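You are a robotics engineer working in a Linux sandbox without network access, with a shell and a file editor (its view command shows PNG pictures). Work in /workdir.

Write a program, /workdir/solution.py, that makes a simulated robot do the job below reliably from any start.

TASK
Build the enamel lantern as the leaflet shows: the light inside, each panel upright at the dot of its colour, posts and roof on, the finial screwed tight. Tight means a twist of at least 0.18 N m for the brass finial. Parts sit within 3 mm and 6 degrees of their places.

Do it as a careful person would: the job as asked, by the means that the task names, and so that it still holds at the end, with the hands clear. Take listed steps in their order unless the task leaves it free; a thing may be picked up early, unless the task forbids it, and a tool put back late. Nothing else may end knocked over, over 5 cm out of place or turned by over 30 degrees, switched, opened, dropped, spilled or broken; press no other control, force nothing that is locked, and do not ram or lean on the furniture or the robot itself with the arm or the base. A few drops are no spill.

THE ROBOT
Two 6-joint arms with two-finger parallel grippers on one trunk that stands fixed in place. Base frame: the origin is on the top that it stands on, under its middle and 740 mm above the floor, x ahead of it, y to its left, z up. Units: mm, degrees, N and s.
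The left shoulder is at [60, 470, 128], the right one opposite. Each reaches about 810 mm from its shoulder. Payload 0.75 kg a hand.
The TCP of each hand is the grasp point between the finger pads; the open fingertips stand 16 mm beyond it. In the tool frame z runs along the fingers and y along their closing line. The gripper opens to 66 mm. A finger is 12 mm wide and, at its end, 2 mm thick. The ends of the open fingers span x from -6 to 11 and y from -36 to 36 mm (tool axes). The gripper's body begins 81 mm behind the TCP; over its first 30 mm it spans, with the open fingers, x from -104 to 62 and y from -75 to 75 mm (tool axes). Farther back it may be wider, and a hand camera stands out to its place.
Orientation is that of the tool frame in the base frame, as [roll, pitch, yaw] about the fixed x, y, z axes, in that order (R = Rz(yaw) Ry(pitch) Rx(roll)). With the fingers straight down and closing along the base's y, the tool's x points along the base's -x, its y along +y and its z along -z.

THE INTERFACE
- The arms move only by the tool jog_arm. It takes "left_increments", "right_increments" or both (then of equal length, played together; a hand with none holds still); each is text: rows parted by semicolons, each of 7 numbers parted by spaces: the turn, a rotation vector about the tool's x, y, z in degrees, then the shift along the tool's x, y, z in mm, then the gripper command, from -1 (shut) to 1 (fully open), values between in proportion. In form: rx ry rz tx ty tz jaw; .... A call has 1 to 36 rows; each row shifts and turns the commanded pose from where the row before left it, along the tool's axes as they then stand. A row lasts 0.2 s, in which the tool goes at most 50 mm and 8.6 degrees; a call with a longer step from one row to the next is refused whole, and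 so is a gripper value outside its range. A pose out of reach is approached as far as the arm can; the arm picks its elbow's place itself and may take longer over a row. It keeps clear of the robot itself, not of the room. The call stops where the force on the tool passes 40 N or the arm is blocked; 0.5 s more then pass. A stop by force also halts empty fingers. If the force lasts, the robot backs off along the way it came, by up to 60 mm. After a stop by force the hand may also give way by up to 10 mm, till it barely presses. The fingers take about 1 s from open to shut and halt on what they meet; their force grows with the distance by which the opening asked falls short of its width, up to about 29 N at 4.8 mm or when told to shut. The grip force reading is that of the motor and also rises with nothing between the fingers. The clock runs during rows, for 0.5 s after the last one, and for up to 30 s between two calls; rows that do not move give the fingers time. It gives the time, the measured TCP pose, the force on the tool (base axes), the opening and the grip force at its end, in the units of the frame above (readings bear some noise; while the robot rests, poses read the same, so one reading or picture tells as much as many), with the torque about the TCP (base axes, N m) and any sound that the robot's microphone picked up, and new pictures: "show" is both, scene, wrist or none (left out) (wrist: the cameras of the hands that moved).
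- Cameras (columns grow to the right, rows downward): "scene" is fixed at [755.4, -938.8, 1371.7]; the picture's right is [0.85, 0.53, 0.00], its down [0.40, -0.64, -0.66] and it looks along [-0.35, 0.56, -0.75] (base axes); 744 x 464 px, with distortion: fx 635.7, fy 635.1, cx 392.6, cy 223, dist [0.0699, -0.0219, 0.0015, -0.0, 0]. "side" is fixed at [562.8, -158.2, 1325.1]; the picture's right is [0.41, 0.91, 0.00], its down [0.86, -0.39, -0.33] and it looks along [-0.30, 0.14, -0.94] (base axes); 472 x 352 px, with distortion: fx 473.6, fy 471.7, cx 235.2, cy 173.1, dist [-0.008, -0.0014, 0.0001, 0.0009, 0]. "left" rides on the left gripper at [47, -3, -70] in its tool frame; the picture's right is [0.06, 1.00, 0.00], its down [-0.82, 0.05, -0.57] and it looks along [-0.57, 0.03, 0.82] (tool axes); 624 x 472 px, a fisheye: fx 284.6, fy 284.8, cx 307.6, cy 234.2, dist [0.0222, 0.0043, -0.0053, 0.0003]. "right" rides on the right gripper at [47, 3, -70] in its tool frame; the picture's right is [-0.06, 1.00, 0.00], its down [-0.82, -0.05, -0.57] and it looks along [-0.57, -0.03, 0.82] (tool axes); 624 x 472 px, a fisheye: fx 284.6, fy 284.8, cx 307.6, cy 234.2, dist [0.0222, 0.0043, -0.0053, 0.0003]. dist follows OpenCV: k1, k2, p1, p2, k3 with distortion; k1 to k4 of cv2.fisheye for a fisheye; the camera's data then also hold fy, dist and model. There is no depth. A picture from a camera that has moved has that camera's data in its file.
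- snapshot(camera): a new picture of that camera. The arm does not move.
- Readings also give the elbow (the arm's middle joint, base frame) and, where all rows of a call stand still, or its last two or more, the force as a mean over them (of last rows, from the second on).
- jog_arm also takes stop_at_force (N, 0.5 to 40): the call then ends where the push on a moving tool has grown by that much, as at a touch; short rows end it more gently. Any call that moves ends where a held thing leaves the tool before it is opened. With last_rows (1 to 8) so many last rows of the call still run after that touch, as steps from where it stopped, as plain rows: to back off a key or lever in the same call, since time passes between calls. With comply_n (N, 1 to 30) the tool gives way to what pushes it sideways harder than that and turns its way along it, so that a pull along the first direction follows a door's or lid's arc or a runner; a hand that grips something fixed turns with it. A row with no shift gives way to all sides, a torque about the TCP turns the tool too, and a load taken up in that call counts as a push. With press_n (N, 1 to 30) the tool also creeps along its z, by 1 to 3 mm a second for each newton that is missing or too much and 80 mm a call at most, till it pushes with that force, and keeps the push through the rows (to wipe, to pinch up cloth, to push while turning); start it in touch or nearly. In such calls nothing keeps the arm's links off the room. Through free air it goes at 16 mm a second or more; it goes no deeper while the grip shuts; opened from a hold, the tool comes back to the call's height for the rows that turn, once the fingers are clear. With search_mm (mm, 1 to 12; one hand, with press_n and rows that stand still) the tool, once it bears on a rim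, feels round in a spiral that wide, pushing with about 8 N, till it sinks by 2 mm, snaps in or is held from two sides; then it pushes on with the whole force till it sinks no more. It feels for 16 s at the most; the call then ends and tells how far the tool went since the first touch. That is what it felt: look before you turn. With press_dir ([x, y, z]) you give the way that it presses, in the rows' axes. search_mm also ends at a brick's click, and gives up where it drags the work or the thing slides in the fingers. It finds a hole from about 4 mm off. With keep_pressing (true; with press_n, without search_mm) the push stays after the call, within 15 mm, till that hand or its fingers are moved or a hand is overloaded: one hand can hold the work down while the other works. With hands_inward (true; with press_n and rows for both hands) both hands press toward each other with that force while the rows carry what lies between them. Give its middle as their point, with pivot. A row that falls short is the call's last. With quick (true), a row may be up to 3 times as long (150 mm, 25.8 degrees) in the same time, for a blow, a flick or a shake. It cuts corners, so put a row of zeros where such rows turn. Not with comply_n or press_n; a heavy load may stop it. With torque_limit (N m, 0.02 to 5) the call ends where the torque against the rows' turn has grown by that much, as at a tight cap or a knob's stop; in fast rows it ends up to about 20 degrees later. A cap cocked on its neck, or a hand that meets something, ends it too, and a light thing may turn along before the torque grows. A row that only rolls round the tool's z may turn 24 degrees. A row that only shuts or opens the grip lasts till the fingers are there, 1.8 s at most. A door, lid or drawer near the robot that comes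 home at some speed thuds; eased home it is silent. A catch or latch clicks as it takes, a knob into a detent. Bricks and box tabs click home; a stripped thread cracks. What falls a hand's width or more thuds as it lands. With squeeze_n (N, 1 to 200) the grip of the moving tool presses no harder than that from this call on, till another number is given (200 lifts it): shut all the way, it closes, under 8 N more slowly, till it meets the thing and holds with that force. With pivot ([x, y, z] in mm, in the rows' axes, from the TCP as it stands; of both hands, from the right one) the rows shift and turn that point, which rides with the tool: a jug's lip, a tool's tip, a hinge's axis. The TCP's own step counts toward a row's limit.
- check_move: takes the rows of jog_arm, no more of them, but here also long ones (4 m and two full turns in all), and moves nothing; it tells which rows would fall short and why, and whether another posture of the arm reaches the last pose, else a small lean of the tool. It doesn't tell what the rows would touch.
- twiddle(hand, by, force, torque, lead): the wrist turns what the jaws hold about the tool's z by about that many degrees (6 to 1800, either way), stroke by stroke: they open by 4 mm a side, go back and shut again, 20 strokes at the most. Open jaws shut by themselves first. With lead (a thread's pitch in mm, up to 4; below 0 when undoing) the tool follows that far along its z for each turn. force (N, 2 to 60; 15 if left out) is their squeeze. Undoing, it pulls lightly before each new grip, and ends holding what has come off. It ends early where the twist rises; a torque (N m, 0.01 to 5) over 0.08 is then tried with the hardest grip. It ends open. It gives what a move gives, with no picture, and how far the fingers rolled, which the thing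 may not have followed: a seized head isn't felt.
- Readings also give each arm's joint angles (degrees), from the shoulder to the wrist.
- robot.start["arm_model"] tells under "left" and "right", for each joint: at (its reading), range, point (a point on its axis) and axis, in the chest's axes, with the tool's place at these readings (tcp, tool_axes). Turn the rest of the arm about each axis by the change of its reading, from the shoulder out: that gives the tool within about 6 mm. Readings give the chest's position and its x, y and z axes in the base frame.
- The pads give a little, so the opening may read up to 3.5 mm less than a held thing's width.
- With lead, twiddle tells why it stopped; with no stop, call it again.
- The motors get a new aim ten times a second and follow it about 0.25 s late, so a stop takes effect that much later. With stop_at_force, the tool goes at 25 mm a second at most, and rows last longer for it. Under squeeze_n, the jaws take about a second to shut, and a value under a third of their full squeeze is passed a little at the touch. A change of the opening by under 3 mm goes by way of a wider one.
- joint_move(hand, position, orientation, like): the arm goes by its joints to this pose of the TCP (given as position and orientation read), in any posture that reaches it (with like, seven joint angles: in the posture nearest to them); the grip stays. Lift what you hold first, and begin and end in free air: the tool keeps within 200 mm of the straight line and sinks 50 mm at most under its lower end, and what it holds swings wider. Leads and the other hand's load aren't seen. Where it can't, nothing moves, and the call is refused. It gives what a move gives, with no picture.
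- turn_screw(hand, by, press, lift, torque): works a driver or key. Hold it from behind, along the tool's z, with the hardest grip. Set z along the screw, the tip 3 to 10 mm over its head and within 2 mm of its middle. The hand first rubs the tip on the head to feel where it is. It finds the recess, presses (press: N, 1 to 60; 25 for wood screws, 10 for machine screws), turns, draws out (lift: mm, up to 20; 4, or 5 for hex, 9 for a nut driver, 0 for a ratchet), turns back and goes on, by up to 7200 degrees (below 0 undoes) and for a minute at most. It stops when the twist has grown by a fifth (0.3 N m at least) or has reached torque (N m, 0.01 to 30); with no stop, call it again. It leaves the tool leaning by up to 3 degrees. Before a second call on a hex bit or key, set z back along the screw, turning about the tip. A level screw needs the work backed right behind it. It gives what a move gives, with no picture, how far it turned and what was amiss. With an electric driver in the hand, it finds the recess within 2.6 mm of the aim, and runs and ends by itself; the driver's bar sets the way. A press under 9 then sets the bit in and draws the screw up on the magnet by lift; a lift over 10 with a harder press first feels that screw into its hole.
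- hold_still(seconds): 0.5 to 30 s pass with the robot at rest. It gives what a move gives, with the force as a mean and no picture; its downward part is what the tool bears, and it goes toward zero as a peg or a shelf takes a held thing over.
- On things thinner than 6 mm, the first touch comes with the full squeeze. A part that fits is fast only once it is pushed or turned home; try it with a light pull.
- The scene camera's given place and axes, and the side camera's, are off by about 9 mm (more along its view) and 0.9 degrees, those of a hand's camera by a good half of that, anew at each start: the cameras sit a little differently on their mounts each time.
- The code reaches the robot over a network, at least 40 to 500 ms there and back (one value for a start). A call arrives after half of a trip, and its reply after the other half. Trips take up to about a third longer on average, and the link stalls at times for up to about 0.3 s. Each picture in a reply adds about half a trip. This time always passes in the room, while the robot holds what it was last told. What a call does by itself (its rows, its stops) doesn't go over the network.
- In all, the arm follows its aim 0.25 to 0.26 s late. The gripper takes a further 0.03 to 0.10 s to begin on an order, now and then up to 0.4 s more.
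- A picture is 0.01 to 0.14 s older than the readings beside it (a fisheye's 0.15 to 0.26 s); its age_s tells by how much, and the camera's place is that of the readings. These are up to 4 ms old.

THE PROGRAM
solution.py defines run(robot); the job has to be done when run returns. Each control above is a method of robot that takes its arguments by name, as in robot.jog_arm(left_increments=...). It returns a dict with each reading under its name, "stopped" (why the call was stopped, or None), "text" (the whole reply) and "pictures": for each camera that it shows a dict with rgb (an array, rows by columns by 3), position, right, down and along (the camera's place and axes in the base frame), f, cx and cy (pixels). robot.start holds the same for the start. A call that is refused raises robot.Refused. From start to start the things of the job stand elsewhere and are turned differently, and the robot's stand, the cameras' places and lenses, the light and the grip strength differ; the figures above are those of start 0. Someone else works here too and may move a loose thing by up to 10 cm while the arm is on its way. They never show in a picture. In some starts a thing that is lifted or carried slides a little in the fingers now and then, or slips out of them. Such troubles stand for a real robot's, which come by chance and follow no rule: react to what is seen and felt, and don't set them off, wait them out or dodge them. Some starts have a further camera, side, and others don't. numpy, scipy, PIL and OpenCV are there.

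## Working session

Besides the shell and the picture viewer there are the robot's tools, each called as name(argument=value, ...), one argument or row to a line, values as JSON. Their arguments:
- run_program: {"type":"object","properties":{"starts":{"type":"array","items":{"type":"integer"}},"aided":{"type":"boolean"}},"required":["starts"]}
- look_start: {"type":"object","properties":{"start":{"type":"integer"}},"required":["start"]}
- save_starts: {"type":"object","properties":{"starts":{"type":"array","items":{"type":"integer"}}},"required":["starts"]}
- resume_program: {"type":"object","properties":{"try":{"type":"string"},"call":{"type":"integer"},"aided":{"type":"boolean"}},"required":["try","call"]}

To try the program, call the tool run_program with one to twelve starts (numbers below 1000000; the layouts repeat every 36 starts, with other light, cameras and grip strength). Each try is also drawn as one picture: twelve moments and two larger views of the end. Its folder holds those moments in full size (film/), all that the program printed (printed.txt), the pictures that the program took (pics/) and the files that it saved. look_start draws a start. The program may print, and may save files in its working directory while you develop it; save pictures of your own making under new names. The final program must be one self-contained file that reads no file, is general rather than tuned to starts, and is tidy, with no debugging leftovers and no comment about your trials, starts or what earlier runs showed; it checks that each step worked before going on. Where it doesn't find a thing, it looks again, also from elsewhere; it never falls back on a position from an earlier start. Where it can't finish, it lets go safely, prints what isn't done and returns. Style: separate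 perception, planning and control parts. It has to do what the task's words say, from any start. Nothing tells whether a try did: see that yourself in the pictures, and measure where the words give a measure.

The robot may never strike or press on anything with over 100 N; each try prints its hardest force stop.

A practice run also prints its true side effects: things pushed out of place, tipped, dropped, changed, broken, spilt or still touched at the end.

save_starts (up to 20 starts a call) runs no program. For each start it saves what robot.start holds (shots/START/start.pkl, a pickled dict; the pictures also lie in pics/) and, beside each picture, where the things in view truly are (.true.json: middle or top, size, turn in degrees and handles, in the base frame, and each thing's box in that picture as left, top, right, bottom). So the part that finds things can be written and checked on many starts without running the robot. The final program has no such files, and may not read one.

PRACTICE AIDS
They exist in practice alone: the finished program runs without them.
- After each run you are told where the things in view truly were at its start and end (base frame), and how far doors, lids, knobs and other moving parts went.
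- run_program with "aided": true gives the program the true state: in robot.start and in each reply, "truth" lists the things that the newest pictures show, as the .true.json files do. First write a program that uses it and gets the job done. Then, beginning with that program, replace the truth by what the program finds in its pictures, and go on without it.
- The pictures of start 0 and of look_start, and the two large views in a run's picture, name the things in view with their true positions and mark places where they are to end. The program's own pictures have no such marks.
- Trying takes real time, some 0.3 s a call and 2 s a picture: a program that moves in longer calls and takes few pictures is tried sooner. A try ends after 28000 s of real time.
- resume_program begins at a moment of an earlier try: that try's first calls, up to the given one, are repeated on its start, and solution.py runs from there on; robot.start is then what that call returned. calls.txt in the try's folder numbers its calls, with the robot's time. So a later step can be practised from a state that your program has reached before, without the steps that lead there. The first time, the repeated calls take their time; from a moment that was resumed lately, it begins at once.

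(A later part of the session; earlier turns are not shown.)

```bash
cd /workdir && cat src/40*.py
```

```text
# ----------------------------------------------------------------------------------------------
# Perception
# ----------------------------------------------------------------------------------------------

def sample(image, pixels):
    """The image's values at pixels given as an array of rows by columns by 2."""
    return cv2.remap(image, pixels.astype(np.float32), None, cv2.INTER_LINEAR, borderMode=cv2.BORDER_REPLICATE)


def hue_within(hue, low, high, soft):
    return ramp(abs(wrapped(hue - (low + high) / 2)), (high - low) / 2 + soft, (high - low) / 2)


# How much a pixel looks like each material, from its hue, saturation and value.
COLOURS = {
    "brass": lambda h, s, v: hue_within(h, 30, 62, 8) * ramp(s, 0.3, 0.5) * ramp(v, 0.15, 0.3),
    "gleam": lambda h, s, v: ramp(v - cv2.GaussianBlur(v, (0, 0), 3), -0.02, 0.12),
    "grey": lambda h, s, v: np.maximum(ramp(s, 0.22, 0.12), ramp(v, 0.3, 0.2)),
    "red": lambda h, s, v: hue_within(h, -14, 12, 8) * ramp(s, 0.25, 0.45) * ramp(v, 0.1, 0.2),
    "blue": lambda h, s, v: hue_within(h, 215, 260, 12) * ramp(s, 0.25, 0.45) * ramp(v, 0.05, 0.12),
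    "teal": lambda h, s, v: hue_within(h, 158, 195, 10) * ramp(s, 0.35, 0.6) * ramp(v, 0.05, 0.12),
    "cream": lambda h, s, v: hue_within(h, 33, 65, 10) * ramp(s, 0.55, 0.42) * ramp(s, 0.03, 0.1) * ramp(v, 0.4, 0.55),
    "pale": lambda h, s, v: ramp(s, 0.5, 0.38) * ramp(v, 0.5, 0.68) * (1 - hue_within(h, 100, 180, 20) * ramp(s, 0.1, 0.2)),
    "yellow": lambda h, s, v: hue_within(h, 38, 62, 8) * ramp(s, 0.2, 0.4) * ramp(v, 0.12, 0.25),
    "enamel": lambda h, s, v: np.max([COLOURS[name](h, s, v) for name in ("brass", "blue", "teal")], 0),
}
ENAMELS = tuple(PANELS)


class View:
    """A hand camera's picture and where it was taken."""

    def __init__(self, arm, joints, opening, picture):
        self.arm, self.joints, self.opening = arm, joints, opening
        self.rgb = np.asarray(picture["rgb"], np.float32)
        self.focal = np.array([picture["f"], picture["fy"]])
        self.centre = np.array([picture["cx"], picture["cy"]])
        self.distortion = np.r_[np.asarray(picture["dist"])[::-1], 1]
        self.colours = {}
        self.refresh()

    def refresh(self):
        """Takes over the arm's present calibration."""
        self.tool = self.arm.pose(self.joints)
        self.camera = self.tool @ self.arm.mount
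        self.eye = self.camera[:3, 3]
        blind = np.ones(self.rgb.shape[:2], np.uint8)
        cv2.circle(blind, tuple(map(int, self.centre)), int(1.14 * self.focal[0]), 0, -1)
        blind[[0, -1]] = blind[:, [0, -1]] = 1
        self.field = 1 - cv2.dilate(blind, np.ones((9, 9))).astype(np.float32)
        for outline in Fingers(self.opening).outlines():
            cv2.fillPoly(blind, [np.round(self.project(carry(self.tool, outline))).astype(np.int32)], 1)
        self.clear = 1 - cv2.dilate(blind, np.ones((9, 9))).astype(np.float32)

    def project(self, points):
        seen = (points - self.eye) @ self.camera[:3, :3]
        radius = np.hypot(seen[..., 0], seen[..., 1]) + 1e-9
        angle = np.minimum(np.arctan2(radius, seen[..., 2]), 1.7)
        scale = angle * np.polyval(self.distortion, angle * angle) / radius
        return seen[..., :2] * scale[..., None] * self.focal + self.centre

    def shows(self, points, blockers=()):
        """Which points are in the picture and hidden neither by a finger nor by these solids."""
        pixels = self.project(points)[None]
        between = abs((points - self.tool[:3, 3]) @ self.tool[:3, 1]) < self.opening / 2 + 2
        shown = np.where(between, sample(self.field, pixels)[0], sample(self.clear, pixels)[0]) > 0.5
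        for solid in blockers:
            shown &= ~solid.hides(self.eye, points)
        return shown

    def edges_of(self, shape, pose, blockers):
        edges = shape.edges(carry(inv(pose), self.eye))
        return edges.where(self.shows(carry(pose, edges.points), blockers)) if len(edges.points) else edges

    def colour(self, name):
        if name not in self.colours:
            smooth = cv2.GaussianBlur(self.rgb / 255, (0, 0), 0.7)
            hsv = cv2.split(cv2.cvtColor(smooth, cv2.COLOR_RGB2HSV))
            self.colours[name] = COLOURS[name](*hsv).astype(np.float32)
        return self.colours[name]

    def normals(self, edges, pose):
        """The edges' pixels, and the outward normals there."""
        pixels = self.project(carry(pose, edges.points))
        along = unit(self.project(carry(pose, edges.points + 0.05 * edges.along)) - pixels)
        outward = self.project(carry(pose, edges.points + 0.05 * edges.outward)) - pixels
        normals = along[:, ::-1] * [-1, 1]
        return pixels, normals * np.where((normals * outward).sum(1) < 0, -1, 1)[:, None]

    def find_edges(self, edges, pixels, normals, reach):
        """Seeks an edge along each normal: how far off it lies in pixels, and its contrast."""
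        step, span = 0.25, 3
        offsets = np.arange(-reach - 1, reach + 1.01, step)
        across = normals[:, None, ::-1] * [-1, 1]
        line = pixels[:, None] + offsets[:, None] * normals[:, None]
        profile = sum(cv2.remap(self.rgb, (line + k * across).astype(np.float32), None, cv2.INTER_CUBIC,
                                borderMode=cv2.BORDER_REPLICATE) for k in (-1, 0, 1)) / 3
        drop = edges.drop((profile[:, :-2 * span] - profile[:, 2 * span:]).swapaxes(0, 1)).T
        offsets = offsets[span:-span]
        middle = drop[:, 1:-1]
        peaks = np.where((middle >= drop[:, :-2]) & (middle > drop[:, 2:]), middle, 0)
        best = (peaks * np.exp(-0.5 * (offsets[1:-1] / (0.8 * reach)) ** 2)).argmax(1)
        rows = np.arange(len(best))
        before, at, after = (drop[rows, best + k] for k in range(3))
        fine = np.clip(0.5 * (before - after) / np.minimum(before - 2 * at + after, -1e-6), -1, 1)
        return offsets[best + 1] + step * fine, peaks[rows, best]


# share: the part of the edges in view that were found where the pose puts them; support: their
# number, weighed by how sharp and how near they are; information: the inverse covariance of the
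# pose's twist about the pivot.
Fit = namedtuple("Fit", "pose share support information")
FINE, WIDE = (3, 2, 1.5, 1.5), (7, 5, 4, 3, 2, 1.5, 1.5)


def fit_edges(shape, guess, views, spread, reaches=WIDE, blockers=(), pivot=None, prior=None, masked=True):
    """Moves a shape from the guess till its edges lie on those in the views.

    The pose is expected to differ from the prior (else the guess) by a twist of about `spread`, in
    the frame `pivot` (else its own)."""
    prior = guess if prior is None else prior
    pivot = prior if pivot is None else pivot
    inner = inv(pivot) @ prior
    state = twist(inv(pivot) @ guess @ inv(inner))
    information = stiffness = np.diag(1 / np.square(spread))
    noise = 0.5 if len(views) == 1 else 1.0
    errors, sought = np.zeros(0), 0
    for step, reach in enumerate(reaches):
        pose = pivot @ motion(state) @ inner
        if step in (0, 3):
            shown = [view.edges_of(shape, pose, blockers) if masked else shape.edges(None) for view in views]
        matches, sought = [], sum(len(edges.points) for edges in shown)
        for view, edges in zip(views, shown):
            if len(edges.points):
                pixels, normals = view.normals(edges, pose)
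                offsets, contrast = view.find_edges(edges, pixels, normals, reach)
                good = contrast > 9
                matches.append((view, edges.points[good], (pixels + offsets[:, None] * normals)[good],
                                normals[good], ramp(contrast[good], 0, 35)))
        if not sum(len(match[1]) for match in matches):
            return Fit(pose, 0.0, 0, stiffness)

        moved = np.array([pivot @ motion(state + nudge) @ inner for nudge in 0.01 * np.eye(7, 6, -1)])
        misses = np.hstack([((view.project(carry_each(moved, points)) - pixels) * normals).sum(2)
                            for view, points, pixels, normals, _ in matches])
        errors, slopes = misses[0], (misses[1:] - misses[0]).T / 0.01
        trust = np.concatenate([match[4] for match in matches])
        change = np.zeros(6)
        for scale in (0.6, 0.4, 0.3, 0.25, 0.25):
            weights = trust / (1 + ((errors + slopes @ change) / (2 * noise * scale * reach)) ** 2) / noise ** 2
            information = slopes.T @ (weights[:, None] * slopes) + stiffness
            change = -np.linalg.solve(information, slopes.T @ (weights * errors) + stiffness @ state)
        state, errors = state + change, errors + slopes @ change
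    support = trust @ np.exp(-0.5 * (errors / noise) ** 2)
    return Fit(pivot @ motion(state) @ inner, (abs(errors) < 1.5 * noise).sum() / sought, support, information)


def search(shape, views, stances, low, high, step=2.5, known=(), count=4, apart=10):
    """The best places of a shape between two corners (x, y), as a list of poses.

    Each stance is a pose at x = y = 0.  The shape's marks are (colour, weight, points); the
    outlines of the known solids are left out of the pictures."""
    margin = int(max(norm(carry(stance, points)[:, :2], axis=1).max()
                     for stance in stances for _, _, points in shape.marks) / step) + 2
    xs, ys = (np.arange(a - margin * step, b + (margin + 1) * step, step) for a, b in zip(low, high))
    cells = np.stack(np.meshgrid(xs, ys, [0.0], indexing="ij"), -1)[:, :, 0]
    size = len(xs) - 2 * margin, len(ys) - 2 * margin
    masks = [uncovered(view, known) for view in views]
    names = sorted({name for name, _, _ in shape.marks})
    layers = {}

    def layer(level):
        if level not in layers:
            pixels = [view.project(cells + level * step * Z) for view in views]
            seen = [sample(mask, p) for mask, p in zip(masks, pixels)]
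            total = np.maximum(sum(seen), min(2, len(views)))
            layers[level] = {name: sum(s * sample(view.colour(name), p)
                                       for view, p, s in zip(views, pixels, seen)) / total for name in names}
        return layers[level]

    scores = np.zeros((len(stances), *size), np.float32)
    for score, stance in zip(scores, stances):
        for name, weight, points in shape.marks:
            places = np.round(carry(stance, points) / step).astype(int) + [margin, margin, 0]
            score += weight / len(places) * sum(layer(k)[name][i:i + size[0], j:j + size[1]] for i, j, k in places)
    cells, found = cells[margin:-margin, margin:-margin], []
    while len(found) < count and scores.max() > 0:
        index, i, j = np.unravel_index(scores.argmax(), scores.shape)
        found.append(shifted(stances[index], cells[i, j]))
        near = norm(cells - cells[i, j], axis=2) < apart
        for score, stance in zip(scores, stances):
            if angle_between(stance[:3, 2], stances[index][:3, 2]) < 20:
                score[near] = 0
    return found


def marks_score(shape, poses, views, masks):
    """For each pose, how well the views show the colours that mark the shape."""
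    scores = 0
    for name, weight, points in shape.marks:
        pixels = [view.project(carry_each(poses, points)) for view in views]
        seen = [sample(mask, p) for mask, p in zip(masks, pixels)]
        shown = sum(s * sample(view.colour(name), p) for view, p, s in zip(views, pixels, seen))
        scores += weight * (shown / np.maximum(sum(seen), min(2, len(views)))).mean(1)
    return scores


def picture_score(panel, poses, view):
    """For each pose, how well the view correlates with the picture on the panel's near face."""
    behind = ((view.eye - poses[:, :3, 3]) * poses[:, :3, 0]).sum(1) < 0
    faces = np.where(behind[:, None, None], poses @ spun(180), poses)
    opponents = np.array([[0.4, 1, 0.6], [0.4, -1, 0.6], [0.4, 0, -1.2]], np.float32)
    seen = sample(view.rgb, view.project(carry_each(faces, panel.FACE))).reshape(-1, *panel.picture.shape)
    seen, painted, scores = seen @ opponents, panel.picture[None] @ opponents, 0
    for axes in ((1, 2), 1):  # against the whole face's mean colour, and against each row's
        a, b = (values - values.mean(axes, keepdims=True) for values in (seen, painted))
        scores += 0.5 * (a * b).sum((1, 2, 3)) / np.sqrt((a * a).sum((1, 2, 3)) * (b * b).sum() + 1e3)
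    return scores


def outline_score(shape, poses, view, blockers):
    """For each of some poses near the first, how much sharper the view is across the edges than along them."""
    edges = view.edges_of(shape, poses[0], blockers)
    if not len(edges.points):
        return np.zeros(len(poses))
    normals, pixels = view.normals(edges, poses[0])[1], view.project(carry_each(poses, edges.points))
    across, along = (sample(view.rgb, pixels - step) - sample(view.rgb, pixels + step)
                     for step in (normals, normals[:, ::-1] * [-1, 1]))
    drop = edges.drop(across) - 0.7 * norm(along, axis=2)
    return (drop / (abs(drop) + 25)).mean(1)


def shake(score, centre, width, rounds):
    """Shakes a twist, less and less, toward where it scores best: (score, twist)."""
    chance, scatter = np.random.default_rng(0), np.diag(np.square(width))
    for _ in range(rounds):
        trials = np.vstack([centre, chance.multivariate_normal(centre, scatter, 160)])
        scores = score(trials)
        best = np.argsort(scores)[-16:]
        steps, centre = trials[best] - centre, trials[best].mean(0)
        scatter = 0.25 * scatter + 0.9 * np.cov(steps.T) + 0.1 * steps.T @ steps / len(steps)
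    return scores[best].mean(), centre


def polish(shape, pose, views, spread, known=()):
    """Moves a pose to where the shape's marks score best: (score, pose)."""
    masks = [uncovered(view, known) for view in views]
    pivot, inner = pose @ frame(position=shape.middle), frame(position=-shape.middle)
    score, best = shake(lambda trials: marks_score(shape, pivot @ motions(trials) @ inner, views, masks)
                        - 0.004 * ((trials / spread) ** 2).sum(1), np.zeros(6), spread, 10)
    return score, pivot @ motion(best) @ inner


def track(part, guess, view, spread, pivot=None, blockers=()):
    """Finds a part in one view, where it has moved from the guess by a twist of about `spread` in the
    frame `pivot` (else about its middle).  Returns how like the part it looks, from 0 to 1, and its pose."""
    spread = np.array(spread, float)
    pivot = guess @ frame(position=part.middle) if pivot is None else pivot
    inner, weight = inv(pivot) @ guess, 0.3 if part.picture is None else 1.0

    def colours(poses):
        if part.picture is None:
            return marks_score(part, poses, [view], [view.field])
        return picture_score(part, poses, view)

    def score(trials):
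        poses = pivot @ motions(trials) @ inner
        return (weight * colours(poses) + 1.5 * outline_score(part, poses, view, blockers)
                - 0.05 * np.log1p(((5 * trials / (spread + 3)) ** 2).sum(1)) - 0.01 * ((trials / spread) ** 2).sum(1))

    trials = np.random.default_rng(0).normal(0, spread, (600, 6))
    scores, starts = colours(pivot @ motions(trials) @ inner), [np.zeros(6)]
    for _ in range(2):
        starts.append(trials[scores.argmax()])
        scores[norm((trials - starts[-1]) / (spread + 1), axis=1) < 0.8] = -1
    width = np.minimum(spread, 0.7 + spread / 5)
    rough = max((shake(score, start, width, 5) for start in starts), key=lambda found: found[0])[1]
    pose = pivot @ motion(shake(score, rough, width / 3, 3)[1]) @ inner
    pose = fit_edges(part, pose, [view], np.minimum(spread, 0.7), (2, 1.5, 1.5), blockers, pivot).pose
    return min(colours(pose[None])[0], 1.5 * outline_score(part, pose[None], view, blockers)[0]), pose


def uncovered(view, solids):
    """The part of a view that shows neither the fingers nor these solids."""
    mask = view.clear.copy()
    for solid in solids:
        hull = cv2.convexHull(np.round(view.project(solid.outline())).astype(np.int32))
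        cv2.fillConvexPoly(mask, hull, 0)
        cv2.polylines(mask, [hull], True, 0, 3)
    return mask


SLIDE = np.array([0.5, 8, 0.5, 3, 0.3, 4])  # how far a part may give between the pads, as a twist


def fit_part(part, guess, views, blockers, slop=None, reaches=WIDE):
    return fit_edges(part, guess, views, part.slop if slop is None else slop, reaches, blockers,
                     pivot=guess @ frame(position=part.middle))


def try_place(part, pose, views, known):
    """Refines a place where a part may be: how well it then matches the views, and its pose."""
    score, rough = polish(part, pose, views, part.slop, known)
    if score < 0.4:
        return 0, pose
    fit = fit_part(part, rough, views, known, reaches=(9, 6, 4, 3, 2, 1.5))
    sound = fit.share > 0.35 and angle_between(fit.pose[:3, 2], rough[:3, 2]) < 35
    return score + fit.share if sound else 0, fit.pose


def find_parts(part, count, views, low, high, known):
    """The poses of up to so many parts that the known solids do not account for."""
    found, before = [], -1
    while before < len(found) < count:
        before = len(found)
        for pose in search(part, views, part.stances, low, high, 3.0, known, count + 5, 0.7 * part.width):
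            if len(found) < count and all(solid.distance(carry(pose, part.middle)) > 5 for solid in known):
                match, pose = try_place(part, pose, views, known)
                if match > 1:
                    found.append(pose)
                    known = known + [solid.moved(pose) for solid in part.solids]
    return found


def find_stance(part, near, views, known):
    """The pose of a part that may lie any way round, near a point; None if the views show none."""
    poses = search(part, views, part.stances, near[:2] - 30, near[:2] + 30, known=known, count=12)
    match, pose = max((try_place(part, pose, views, known) for pose in poses), key=lambda tried: tried[0],
                      default=(0, None))
    return pose if match > 1 else None


def colour_shares(points, facing, views, blockers):
    """How much these points on a flat face, with this normal, look like each of the enamel's colours."""
    total, weight = np.zeros(len(ENAMELS)), 1e-6
    for view in views:
        shown = view.shows(points, blockers) * ramp(abs(unit(view.eye - points) @ facing), 0.15, 0.6)
        total += [shown @ sample(view.colour(name), view.project(points)[None])[0] for name in ENAMELS]
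        weight += shown.sum()
    return total / weight


def deal_colours(shares):
    """Names the colour of each row of shares so that no colour comes more than twice."""
    rows, columns = linear_sum_assignment(np.repeat(shares, 2, axis=1), maximize=True)
    return [ENAMELS[column // 2] for column in columns]


def squared(part, held):
    """A part's pose in the tool frame as the shut fingers leave it: centred and flat on the pads."""
    pads = carry(inv(held), PAD)
    across = held[:3, 1] if isinstance(part, Panel) else unit(Y - held[1, 2] * held[:3, 2])
    across = across * np.sign(across[1])
    rotation = turn(unit(np.cross(across, Y)) * angle_between(across, Y)) @ held[:3, :3]
    position = PAD - rotation @ pads
    return frame(rotation, position * [1, 0, 1])


def fit_held(part, held, view, blockers):
    """How like the part the hand's load looks, and its pose in the tool frame; it may have slid."""
    likeness, pose = track(part, view.tool @ held, view, SLIDE, view.tool @ frame(position=PAD), blockers)
    return likeness, inv(view.tool) @ pose


def sight_mount(view):
    """The camera's place on the hand, as the outline of the fingers in this view tells it."""
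    fingers = Fingers(view.opening)
    edges = fingers.edges(None)
    shade = cv2.GaussianBlur(np.log(view.rgb.mean(2) + 15), (0, 0), 1.5)
    normals = view.normals(edges, view.tool)[1]
    offset = np.zeros(3)
    for step, steps in ((2.0, (7, 7, 13)), (0.6, (3, 3, 4))):
        lattice = np.array(list(itertools.product(*(range(-n, n + 1) for n in steps))))
        trials = offset + step * lattice @ view.arm.mount[:3, :3].T
        pixels = view.project(carry(view.tool, edges.points + trials[:, None]))
        rise = sample(shade, pixels + 2 * normals) - sample(shade, pixels - 2 * normals)
        offset = trials[np.clip(rise, -1, 1).mean(1).argmax()]
    pivot = shifted(view.camera, view.tool[:3, :3] @ offset)
    found = fit_edges(fingers, view.tool @ frame(position=offset), [view], [0.3] * 3 + [3] * 3,
                      pivot=pivot, masked=False)
    return found._replace(pose=inv(found.pose) @ view.camera)


def calibrate_mount(arm, views):
    """Sets the camera's place on the hand from those views that show the fingers well."""
    fits = [sight_mount(view) for view in views]
    good = [twist(inv(arm.mount) @ fit.pose) for fit in fits if fit.share > 0.6]
    if not good:
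        raise Trouble(f"the {arm.side} camera does not show its fingers clearly")
    arm.mount = arm.mount @ motion(np.median(good, 0))
    for view in views:
        view.refresh()


def calibrate_arms(arms, views, fits):
    """Sets the arms' errors so that all views show one base standing on the table.

    Returns that base's pose and how far each view is from it, in standard deviations."""
    mounts = [arm.mount for arm in arms]
    base = levelled(fits[0].pose)
    base[2, 3] = 0
    for floor in (0.7, 0.09, 0.09):
        seen = [inv(view.camera) @ nearest_turn(fit.pose, base, 60) for view, fit in zip(views, fits)]
        noise = np.diag(np.square([floor, floor, 0.06, 0.3, 0.3, 0.35]))
        whitening = [inv(np.linalg.cholesky(inv(fit.information) + noise)) for fit in fits]
        base, errors = adjust_arms(arms, mounts, base, list(zip(views, seen, whitening)))
        for view in views:
            view.refresh()
        fits = [fit_edges(Base(), base, [view], [1, 1, 1, 3, 3, 3]) for view in views]
    return base, errors


def adjust_arms(arms, mounts, base, sightings):
    """The least-squares step of calibrate_arms."""
    spread = np.array([1.5, 0.7, 0.5, 2.5, 1.2, 4, 4, 4, 3, 0.15, 0.15, 0.15, 0.5, 0.5, 0.8])

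    def apply(values):
        for arm, mount, own in zip(arms, mounts, values[3:].reshape(len(arms), -1) * spread):
            arm.offsets, arm.shift, arm.mount = own[:6], own[6:9], mount @ motion(own[9:])
        return base @ motion([0, 0, *values[:3], 0])

    def misses(values):
        moved = apply(values)
        return np.array([whitening @ twist(inv(view.arm.pose(view.joints) @ view.arm.mount @ pose) @ moved)
                         for view, pose, whitening in sightings])

    values = np.zeros(3 + len(arms) * len(spread))
    for loss in ("linear", "soft_l1", "cauchy"):
        values = least_squares(lambda v: np.r_[misses(v).ravel(), v[3:]], values, loss=loss, f_scale=2.5,
                               max_nfev=8).x
    errors = norm(misses(values), axis=1)
    return apply(values), errors


def spot_base(view, around, span):
    """Seeks the bare base within a span of a point, with an arm not yet calibrated: a fit, or None."""
    base = Base(with_rod=False)
    stances = [shifted(spun(yaw), z * Z) for yaw in range(0, 60, 4) for z in (-15, 0, 15)]
    for pose in search(base, [view], stances, around[:2] - span, around[:2] + span, 2.0, count=5):
        pose = polish(base, pose, [view], [4, 4, 2, 3, 3, 6])[1]
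        fit = fit_edges(base, pose, [view], [4, 4, 4, 10, 10, 10], (4, 3, 3, 2, 2, 1.5, 1.5))
        if fit.share > 0.7 and fit.support > 110:
            return fit
    return None


def nearest_turn(pose, to, period):
    """The pose, turned about its z axis by whole periods to lie as near as can be to another."""
    apart = bearing((inv(pose) @ to)[:3, 0])
    return pose @ spun(apart - wrapped(apart, period))
```

```bash
cd /workdir && cat src/50*.py src/60*.py
```

```text
# ----------------------------------------------------------------------------------------------
# Planning
# ----------------------------------------------------------------------------------------------

ROW_SHIFT, ROW_TURN = 42.0, 11.0  # the most that the tool goes in one row
TRANSIT_MARGIN = 16.0


def gaps(balls, solids):
    """Each ball's distance from the nearest solid, up to 50 mm."""
    least = np.full(len(balls), 50.0)
    low, high = balls[:, :3].min(0) - 90, balls[:, :3].max(0) + 90
    for solid in solids:
        middle = solid.pose[:3, 3]
        if norm(np.clip(middle, low, high) - middle) < norm(solid.half):
            least = np.minimum(least, solid.distance(balls[:, :3]) - balls[:, 3])
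    return least


def carry_balls(pose, balls):
    return np.c_[carry(pose, balls[:, :3]), balls[:, 3]]


def link_balls(arm, joints):
    corner, elbow, wrist, _ = arm.links(joints + arm.offsets)
    across = 28 * unit(np.cross(Z, wrist - arm.shoulder))
    return np.vstack([*((*(at + side), 32) for at in (corner, elbow) for side in (across, -across)),
                      ball_row((*elbow, 42), (*wrist, 36), 7)])


def straight(arm, start, pose, count):
    """Readings at so many even steps of the tool's straight way to a pose; None if out of range."""
    first = arm.pose(start)
    swing = twist(inv(first) @ pose)[:3]
    path = [arm.joints(frame(first[:3, :3] @ turn(swing * part), first[:3, 3] * (1 - part) + pose[:3, 3] * part),
                       spare=-4) for part in np.linspace(0, 1, count + 1)[1:]]
    return None if any(joints is None for joints in path) else [start, *path]


def rows_needed(arm, a, b):
    poses = [arm.drawn_pose(joints) for joints in np.linspace(a, b, 4)]
    steps = np.array([twist(inv(p) @ q) for p, q in zip(poses, poses[1:])])
    return 3 * max(norm(steps[:, :3], axis=1).max() / ROW_TURN, norm(steps[:, 3:], axis=1).max() / ROW_SHIFT)


class Router:
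    """Finds ways for an arm among solids, with its fingers at an opening and a load in them."""

    def __init__(self, arm, solids, opening, load=np.zeros((0, 4))):
        self.arm, self.solids = arm, solids
        self.balls = np.vstack([finger_balls(opening), BODY_BALLS, load])

    def clearance(self, *postures):
        balls = [b for joints in postures for b in (carry_balls(self.arm.pose(joints), self.balls),
                                                    link_balls(self.arm, joints))]
        return gaps(np.vstack(balls), self.solids).min()

    def column(self, joints):
        """The readings on the way straight up from here, as far as that is free."""
        column, least = [joints], min(self.clearance(joints) - 2.5, TRANSIT_MARGIN)
        for height in range(12, 300, 12):
            above = self.arm.joints(shifted(self.arm.pose(joints), height * Z), spare=-4)
            if above is None or self.clearance(above) < least:
                break
            column.append(above)
        return column

    def is_free(self, a, b, margin):
        count = int(3.5 * rows_needed(self.arm, a, b)) + 2
        postures = np.linspace(a, b, count)
        return all(self.clearance(*postures[k::4]) > margin for k in range(min(4, count)))

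    def route(self, start, goal):
        """The legs of a short free way, each a list of readings; None if there is none."""
        for margin in (TRANSIT_MARGIN, TRANSIT_MARGIN / 2):
            if self.is_free(start, goal, margin):
                return [[start, goal]]
            legs = self.detour(self.column(start), self.column(goal), margin)
            if legs:
                return legs
        return None

    def detour(self, up, down, margin):
        """Up one column, across by way of at most two further points, and down the other."""
        def exits(column):
            free = [k for k, joints in enumerate(column) if self.clearance(joints) > margin + 1]
            return sorted({*free[:1], *free[1::3], *free[-1:]})

        rises, falls = exits(up), exits(down)
        if not rises or not falls:
            return None
        nodes = [up[k] for k in rises] + [down[k] for k in falls] + self.waypoints(up[0], down[0], margin)
        size, first = len(nodes), len(rises)
        places = np.array([self.arm.drawn_pose(joints)[:3, 3] for joints in nodes])
        cost = 3 + np.hypot(norm(places[:, None] - places, axis=2) / ROW_SHIFT,
                            norm(np.array(nodes)[:, None] - nodes, axis=2) / ROW_TURN / 2)
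        enter, leave = np.full(size, np.inf), np.full(size, np.inf)
        enter[:first], leave[first:first + len(falls)] = 0.3 * np.array(rises), 0.3 * np.array(falls)
        tested = set()
        while len(tested) < 400:
            totals, steps = enter, []
            for _ in range(3):
                options = totals[:, None] + np.where(np.eye(size), 0, cost)
                steps.append(options.argmin(0))
                totals = options.min(0)
            if np.isinf((totals + leave).min()):
                break
            way = [int((totals + leave).argmin())]
            for step in reversed(steps):
                way.insert(0, int(step[way[0]]))
            hops = [(a, b) for a, b in zip(way, way[1:]) if a != b]
            for a, b in set(hops) - tested:
                tested.add((a, b))
                if not self.is_free(nodes[a], nodes[b], margin):
                    cost[a, b] = np.inf
            if all(np.isfinite(cost[hop]) for hop in hops):
                legs = [up[:rises[way[0]] + 1], *([nodes[a], nodes[b]] for a, b in hops),
                        down[falls[way[-1] - first]::-1]]
                return [leg for leg in legs if len(leg) > 1]
        return None

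    def waypoints(self, start, goal, margin):
        points = []
        for part, up, angle in itertools.product((0.3, 0.7), (0, 70, 150), (None, 0, 90, 180, 270)):
            offset = up * Z + (0 if angle is None else 100 * heading(angle))
            joints = self.arm.joints(shifted(self.arm.pose(start + part * (goal - start)), offset))
            if joints is not None and self.clearance(joints) > margin + 4:
                points.append(joints)
        return points


def look_pose(arm, target, rotation, distance, above=12):
    """The tool's pose that shows the target so many degrees above the picture's middle."""
    ray = rotation @ arm.mount[:3, :3] @ turn(above * X) @ Z
    return frame(rotation, target - distance * ray - rotation @ arm.mount[:3, 3])


def look_options(router, target, distance, leans=(-15, 5, 25), rolls=(-20, 0, 20)):
    """Readings at which the camera sees the target from that far."""
    options = []
    for yaw, lean, roll in itertools.product(range(-180, 180, 30), leans, rolls):
        joints = router.arm.joints(look_pose(router.arm, target, tool_rotation(yaw, lean, roll), distance), 4)
        if joints is not None and abs(joints[5]) < 125 and router.clearance(joints) > TRANSIT_MARGIN + 4:
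            options.append(joints)
    return options


def spread_out(options, features, count):
    """So many options whose features lie far apart, the first option among them."""
    features = np.array(features)
    chosen = [0]
    while len(chosen) < min(count, len(options)):
        chosen.append(int(norm(features[:, None] - features[chosen], axis=2).min(1).argmax()))
    return [options[k] for k in chosen]


def tour(start, postures):
    """The postures in the order that takes the least turning."""
    return min(itertools.permutations(postures),
               key=lambda order: abs(np.diff([start, *order], axis=0)).max(1).sum())


RUN_UP = 30.0  # how far above a part or its seat the hand takes aim


@dataclass(eq=False)
class Thing:
    """A part on the table; seat is its pose in the base's frame once it is fitted."""
    part: Part
    pose: np.ndarray
    seat: np.ndarray = None

    def __str__(self):
        return self.part.name

    @property
    def solids(self):
        return [solid.moved(self.pose) for solid in self.part.solids]


class World:
    """What is known of the table."""

    def __init__(self):
        self.base_pose, self.dots, self.things, self.clutter = None, None, [], []

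    def set_base(self, pose):
        self.base_pose = pose
        for thing in self.fitted():
            thing.pose = pose @ thing.seat

    def fitted(self, part=None):
        return [thing for thing in self.things if thing.seat is not None and part in (None, thing.part)]

    def loose(self, part):
        return [thing for thing in self.things if thing.seat is None and thing.part is part]

    def thing_solids(self, without=None):
        return [solid for thing in self.things if thing is not without for solid in thing.solids]

    def solids(self, without=None):
        return [solid.moved(self.base_pose) for solid in BASE.solids] + self.thing_solids(without)

    def obstacles(self, without=None):
        return [TABLE, *FIXTURES, *self.clutter, *self.solids(without)]


def way_in(part, goal):
    """A part's poses on its way to a goal: where it takes aim, just over the entry, and where it is let go."""
    return [goal @ frame(position=at) for at in
            ((part.aside, 0, part.entry + RUN_UP), (0, 0, part.entry + 3), (0, 0, part.release))]


def way_down(pose):
    return [shifted(pose, height * Z) for height in (RUN_UP, 0)]


def effort(router, poses, slack):
    """How awkward it is to lead the tool through these poses; infinite where it cannot be done with
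    that much slack, in degrees at the joints and in tenths of it in mm round the hand."""
    corners = []
    for pose in poses:
        corners.append(router.arm.joints(pose, spare=slack))
        if corners[-1] is None:
            return np.inf
    steps = [joints for a, b, p, q in zip(corners, corners[1:], poses, poses[1:])
             for joints in np.linspace(a, b, 2 + int(norm(p[:3, 3] - q[:3, 3]) / 20))]
    gap = router.clearance(*steps)
    spare = np.minimum(corners - JOINT_LOW, JOINT_HIGH - corners).min(0)
    if gap <= max(0.3 * slack, -0.5):
        return np.inf
    return 8 / (gap + 1) + ramp(spare, 18, 0).sum() + abs(corners[-1][5]) / 400


def ranked_holds(router, part, way, grip, slack=5.0):
    """The turns of a grip that lead a part along a way, as (effort, hold) with the easiest first."""
    holds = [spun(angle) @ grip for angle in part.turns]
    rated = [(effort(router, [pose @ hold for pose in way], slack), hold) for hold in holds]
    return sorted((pair for pair in rated if np.isfinite(pair[0])), key=lambda pair: pair[0])


def carrier(arm, world, thing, held):
    """The router for an arm that carries the thing at this pose in the tool frame."""
    return Router(arm, world.obstacles(thing), thing.part.width, carry_balls(held, thing.part.balls))


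def plan_delivery(arm, world, thing, held, start, way):
    """The hold, turned from the present one, with which a carried thing gets to a way and along it."""
    placer, router = Router(arm, world.obstacles(thing), thing.part.width + 4), carrier(arm, world, thing, held)
    for slack in (4, 0, -2):
        for _, hold in ranked_holds(placer, thing.part, way, inv(held), slack)[:4]:
            if router.route(start, arm.joints(way[0] @ hold, slack)):
                return hold
    return None


def plan_transfer(arm, world, thing, way):
    """The least effort with which an arm takes the thing along a way, and the hold to pick it up by."""
    part, obstacles = thing.part, world.obstacles(thing)
    picker, placer = Router(arm, obstacles, part.width + 14), Router(arm, obstacles, part.width + 4)
    options = []
    for rank, grip in enumerate(part.grips):
        places = ranked_holds(placer, part, way, grip)[:3]
        picks = ranked_holds(picker, part, way_down(thing.pose), grip)[:1] if places else []
        options += [(a + b + 0.25 * rank, pick, place) for a, pick in picks for b, place in places]
    for cost, pick, place in sorted(options, key=lambda option: option[0])[:8]:
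        start, goal = arm.joints(way_down(thing.pose)[0] @ pick), arm.joints(way[0] @ place)
        if carrier(arm, world, thing, inv(pick)).route(start, goal):
            return cost, pick
    return np.inf, None


# ----------------------------------------------------------------------------------------------
# Control
# ----------------------------------------------------------------------------------------------

# How far each joint trails its command because of friction.
PLAY = np.array([0.4, 0.8, 0.45, 0.25, 0.3, 0.4])
SWING = np.array([0.6, 0.5, 0.5, 0.6, 0.6, 0.8])


class Hand:
    """Drives one arm through lists of joint readings, making up for the joints' friction."""

    def __init__(self, robot, side):
        self.robot, self.side = robot, side
        self.arm = Arm(side, robot.start)
        self.read(robot.start)
        self.aim = self.joints  # the readings that the present command should lead to
        self.slack = np.zeros(6)  # which way each joint trails, from -1 to 1
        self.asked_opening = FULL_OPENING

    def read(self, reply):
        self.reply = reply
        self.joints = self.arm.drawn_joints(self.arm.read_pose(reply))
        self.opening = reply[self.side + "_opening"]

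    @property
    def pose(self):
        return self.arm.pose(self.joints)

    def view(self):
        """The picture that came with the last reply."""
        return View(self.arm, self.joints, self.opening, self.reply["pictures"][self.side])

    def rows(self, path):
        rows, before = [], self.arm.drawn_pose(self.aim + PLAY * self.slack)
        for joints in path:
            self.slack = np.clip(self.slack + (joints - self.aim) / 0.08, -1, 1)
            self.aim = joints
            pose = self.arm.drawn_pose(joints + PLAY * self.slack)
            rows.append(np.r_[twist(inv(before) @ pose), self.asked_opening / FULL_OPENING * 2 - 1])
            before = pose
        return np.array(rows)

    def play(self, path, touching=False, look=False, **options):
        """Goes through the readings, one a row.  A move in free air corrects the aim by its outcome."""
        rows = self.rows([*path, *[path[-1]] * 5] if look else path)
        if norm(rows[:, :3], axis=1).max() > 8.5 or norm(rows[:, 3:6], axis=1).max() > 49:
            options["quick"] = True
        for first in range(0, len(rows), 36):
            if look and first + 36 >= len(rows):
                options["show"] = "wrist"
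            text = ";".join(" ".join(f"{value:.4f}" for value in row) for row in rows[first:first + 36])
            self.read(self.robot.jog_arm(**{self.side + "_increments": text}, **options))
            if self.reply["stopped"]:
                self.aim, self.slack = self.joints, np.zeros(6)
                raise Trouble(f"the {self.side} arm stopped: {self.reply['stopped']}")
        if not touching:
            self.aim = self.joints
        return self.view() if look else None

    def paced(self, leg, speed=1.0):
        """Rows along a leg that begin and end gently."""
        leg = np.array(leg)
        length = sum(rows_needed(self.arm, a, b) for a, b in zip(leg, leg[1:])) / speed
        count = int(np.ceil(length + min(2, 2 * np.sqrt(length))))
        pace = np.minimum(np.minimum(np.arange(count) + 1, count - np.arange(count)), 3)
        at = np.cumsum(pace) / pace.sum() * (len(leg) - 1)
        return list(np.array([np.interp(at, np.arange(len(leg)), column) for column in leg.T]).T)

    def travel(self, router, goal, speed=1.0, look=False):
        legs = router.route(self.joints, goal)
        if legs is None:
            raise Trouble(f"there is no free way for the {self.side} arm")
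        return self.play([joints for leg in legs for joints in self.paced(leg, speed)], look=look)

    def reach(self, pose):
        joints = self.arm.joints(pose, spare=-4)
        if joints is None:
            raise Trouble(f"the {self.side} arm does not reach that far")
        return joints

    def line(self, start, poses, pitch):
        """Rows from these readings straight through the poses, about pitch apart."""
        path = [start]
        for pose in poses:
            step = twist(inv(self.arm.pose(path[-1])) @ pose)
            leg = straight(self.arm, path[-1], pose, int(max(norm(step[3:]), 3 * norm(step[:3])) / pitch) + 1)
            if leg is None:
                raise Trouble(f"the {self.side} arm does not reach that far")
            path += leg[1:]
        return path[1:]

    def slide(self, poses, pitch, **options):
        return self.play(self.line(self.aim, poses, pitch), **options)

    def run_in(self, poses, back=(), **options):
        """Goes by way of `back` to the first pose, swings out a little and comes slowly through the
        rest.  Each joint so arrives from one side, and friction acts the same on every try."""
        first = self.reach(poses[0])
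        ahead = self.line(first, poses[1:], 2.5)
        way = np.where(ahead[len(ahead) // 2] - first < -0.1, -1, 1)
        swing = [first - part * SWING * way for part in (0.5, 1, 1, 0.67, 0.33, 0)]
        return self.play(self.line(self.aim, [*back, poses[0]], 7) + swing + ahead, **options)

    def arrive(self, router, pose):
        """Travels to a pose and comes the last of the way slowly from above; returns the view there."""
        goal = self.reach(pose)
        above = self.arm.joints(shifted(pose, 10 * Z), spare=-3)
        if above is None or router.clearance(above) < min(router.clearance(goal), 4):
            return self.travel(router, goal, look=True)
        self.travel(router, above)
        return self.run_in([self.arm.pose(above), pose], look=True)

    def set_opening(self, opening):
        self.asked_opening = min(opening, FULL_OPENING)
        self.play([self.aim], touching=True)
```

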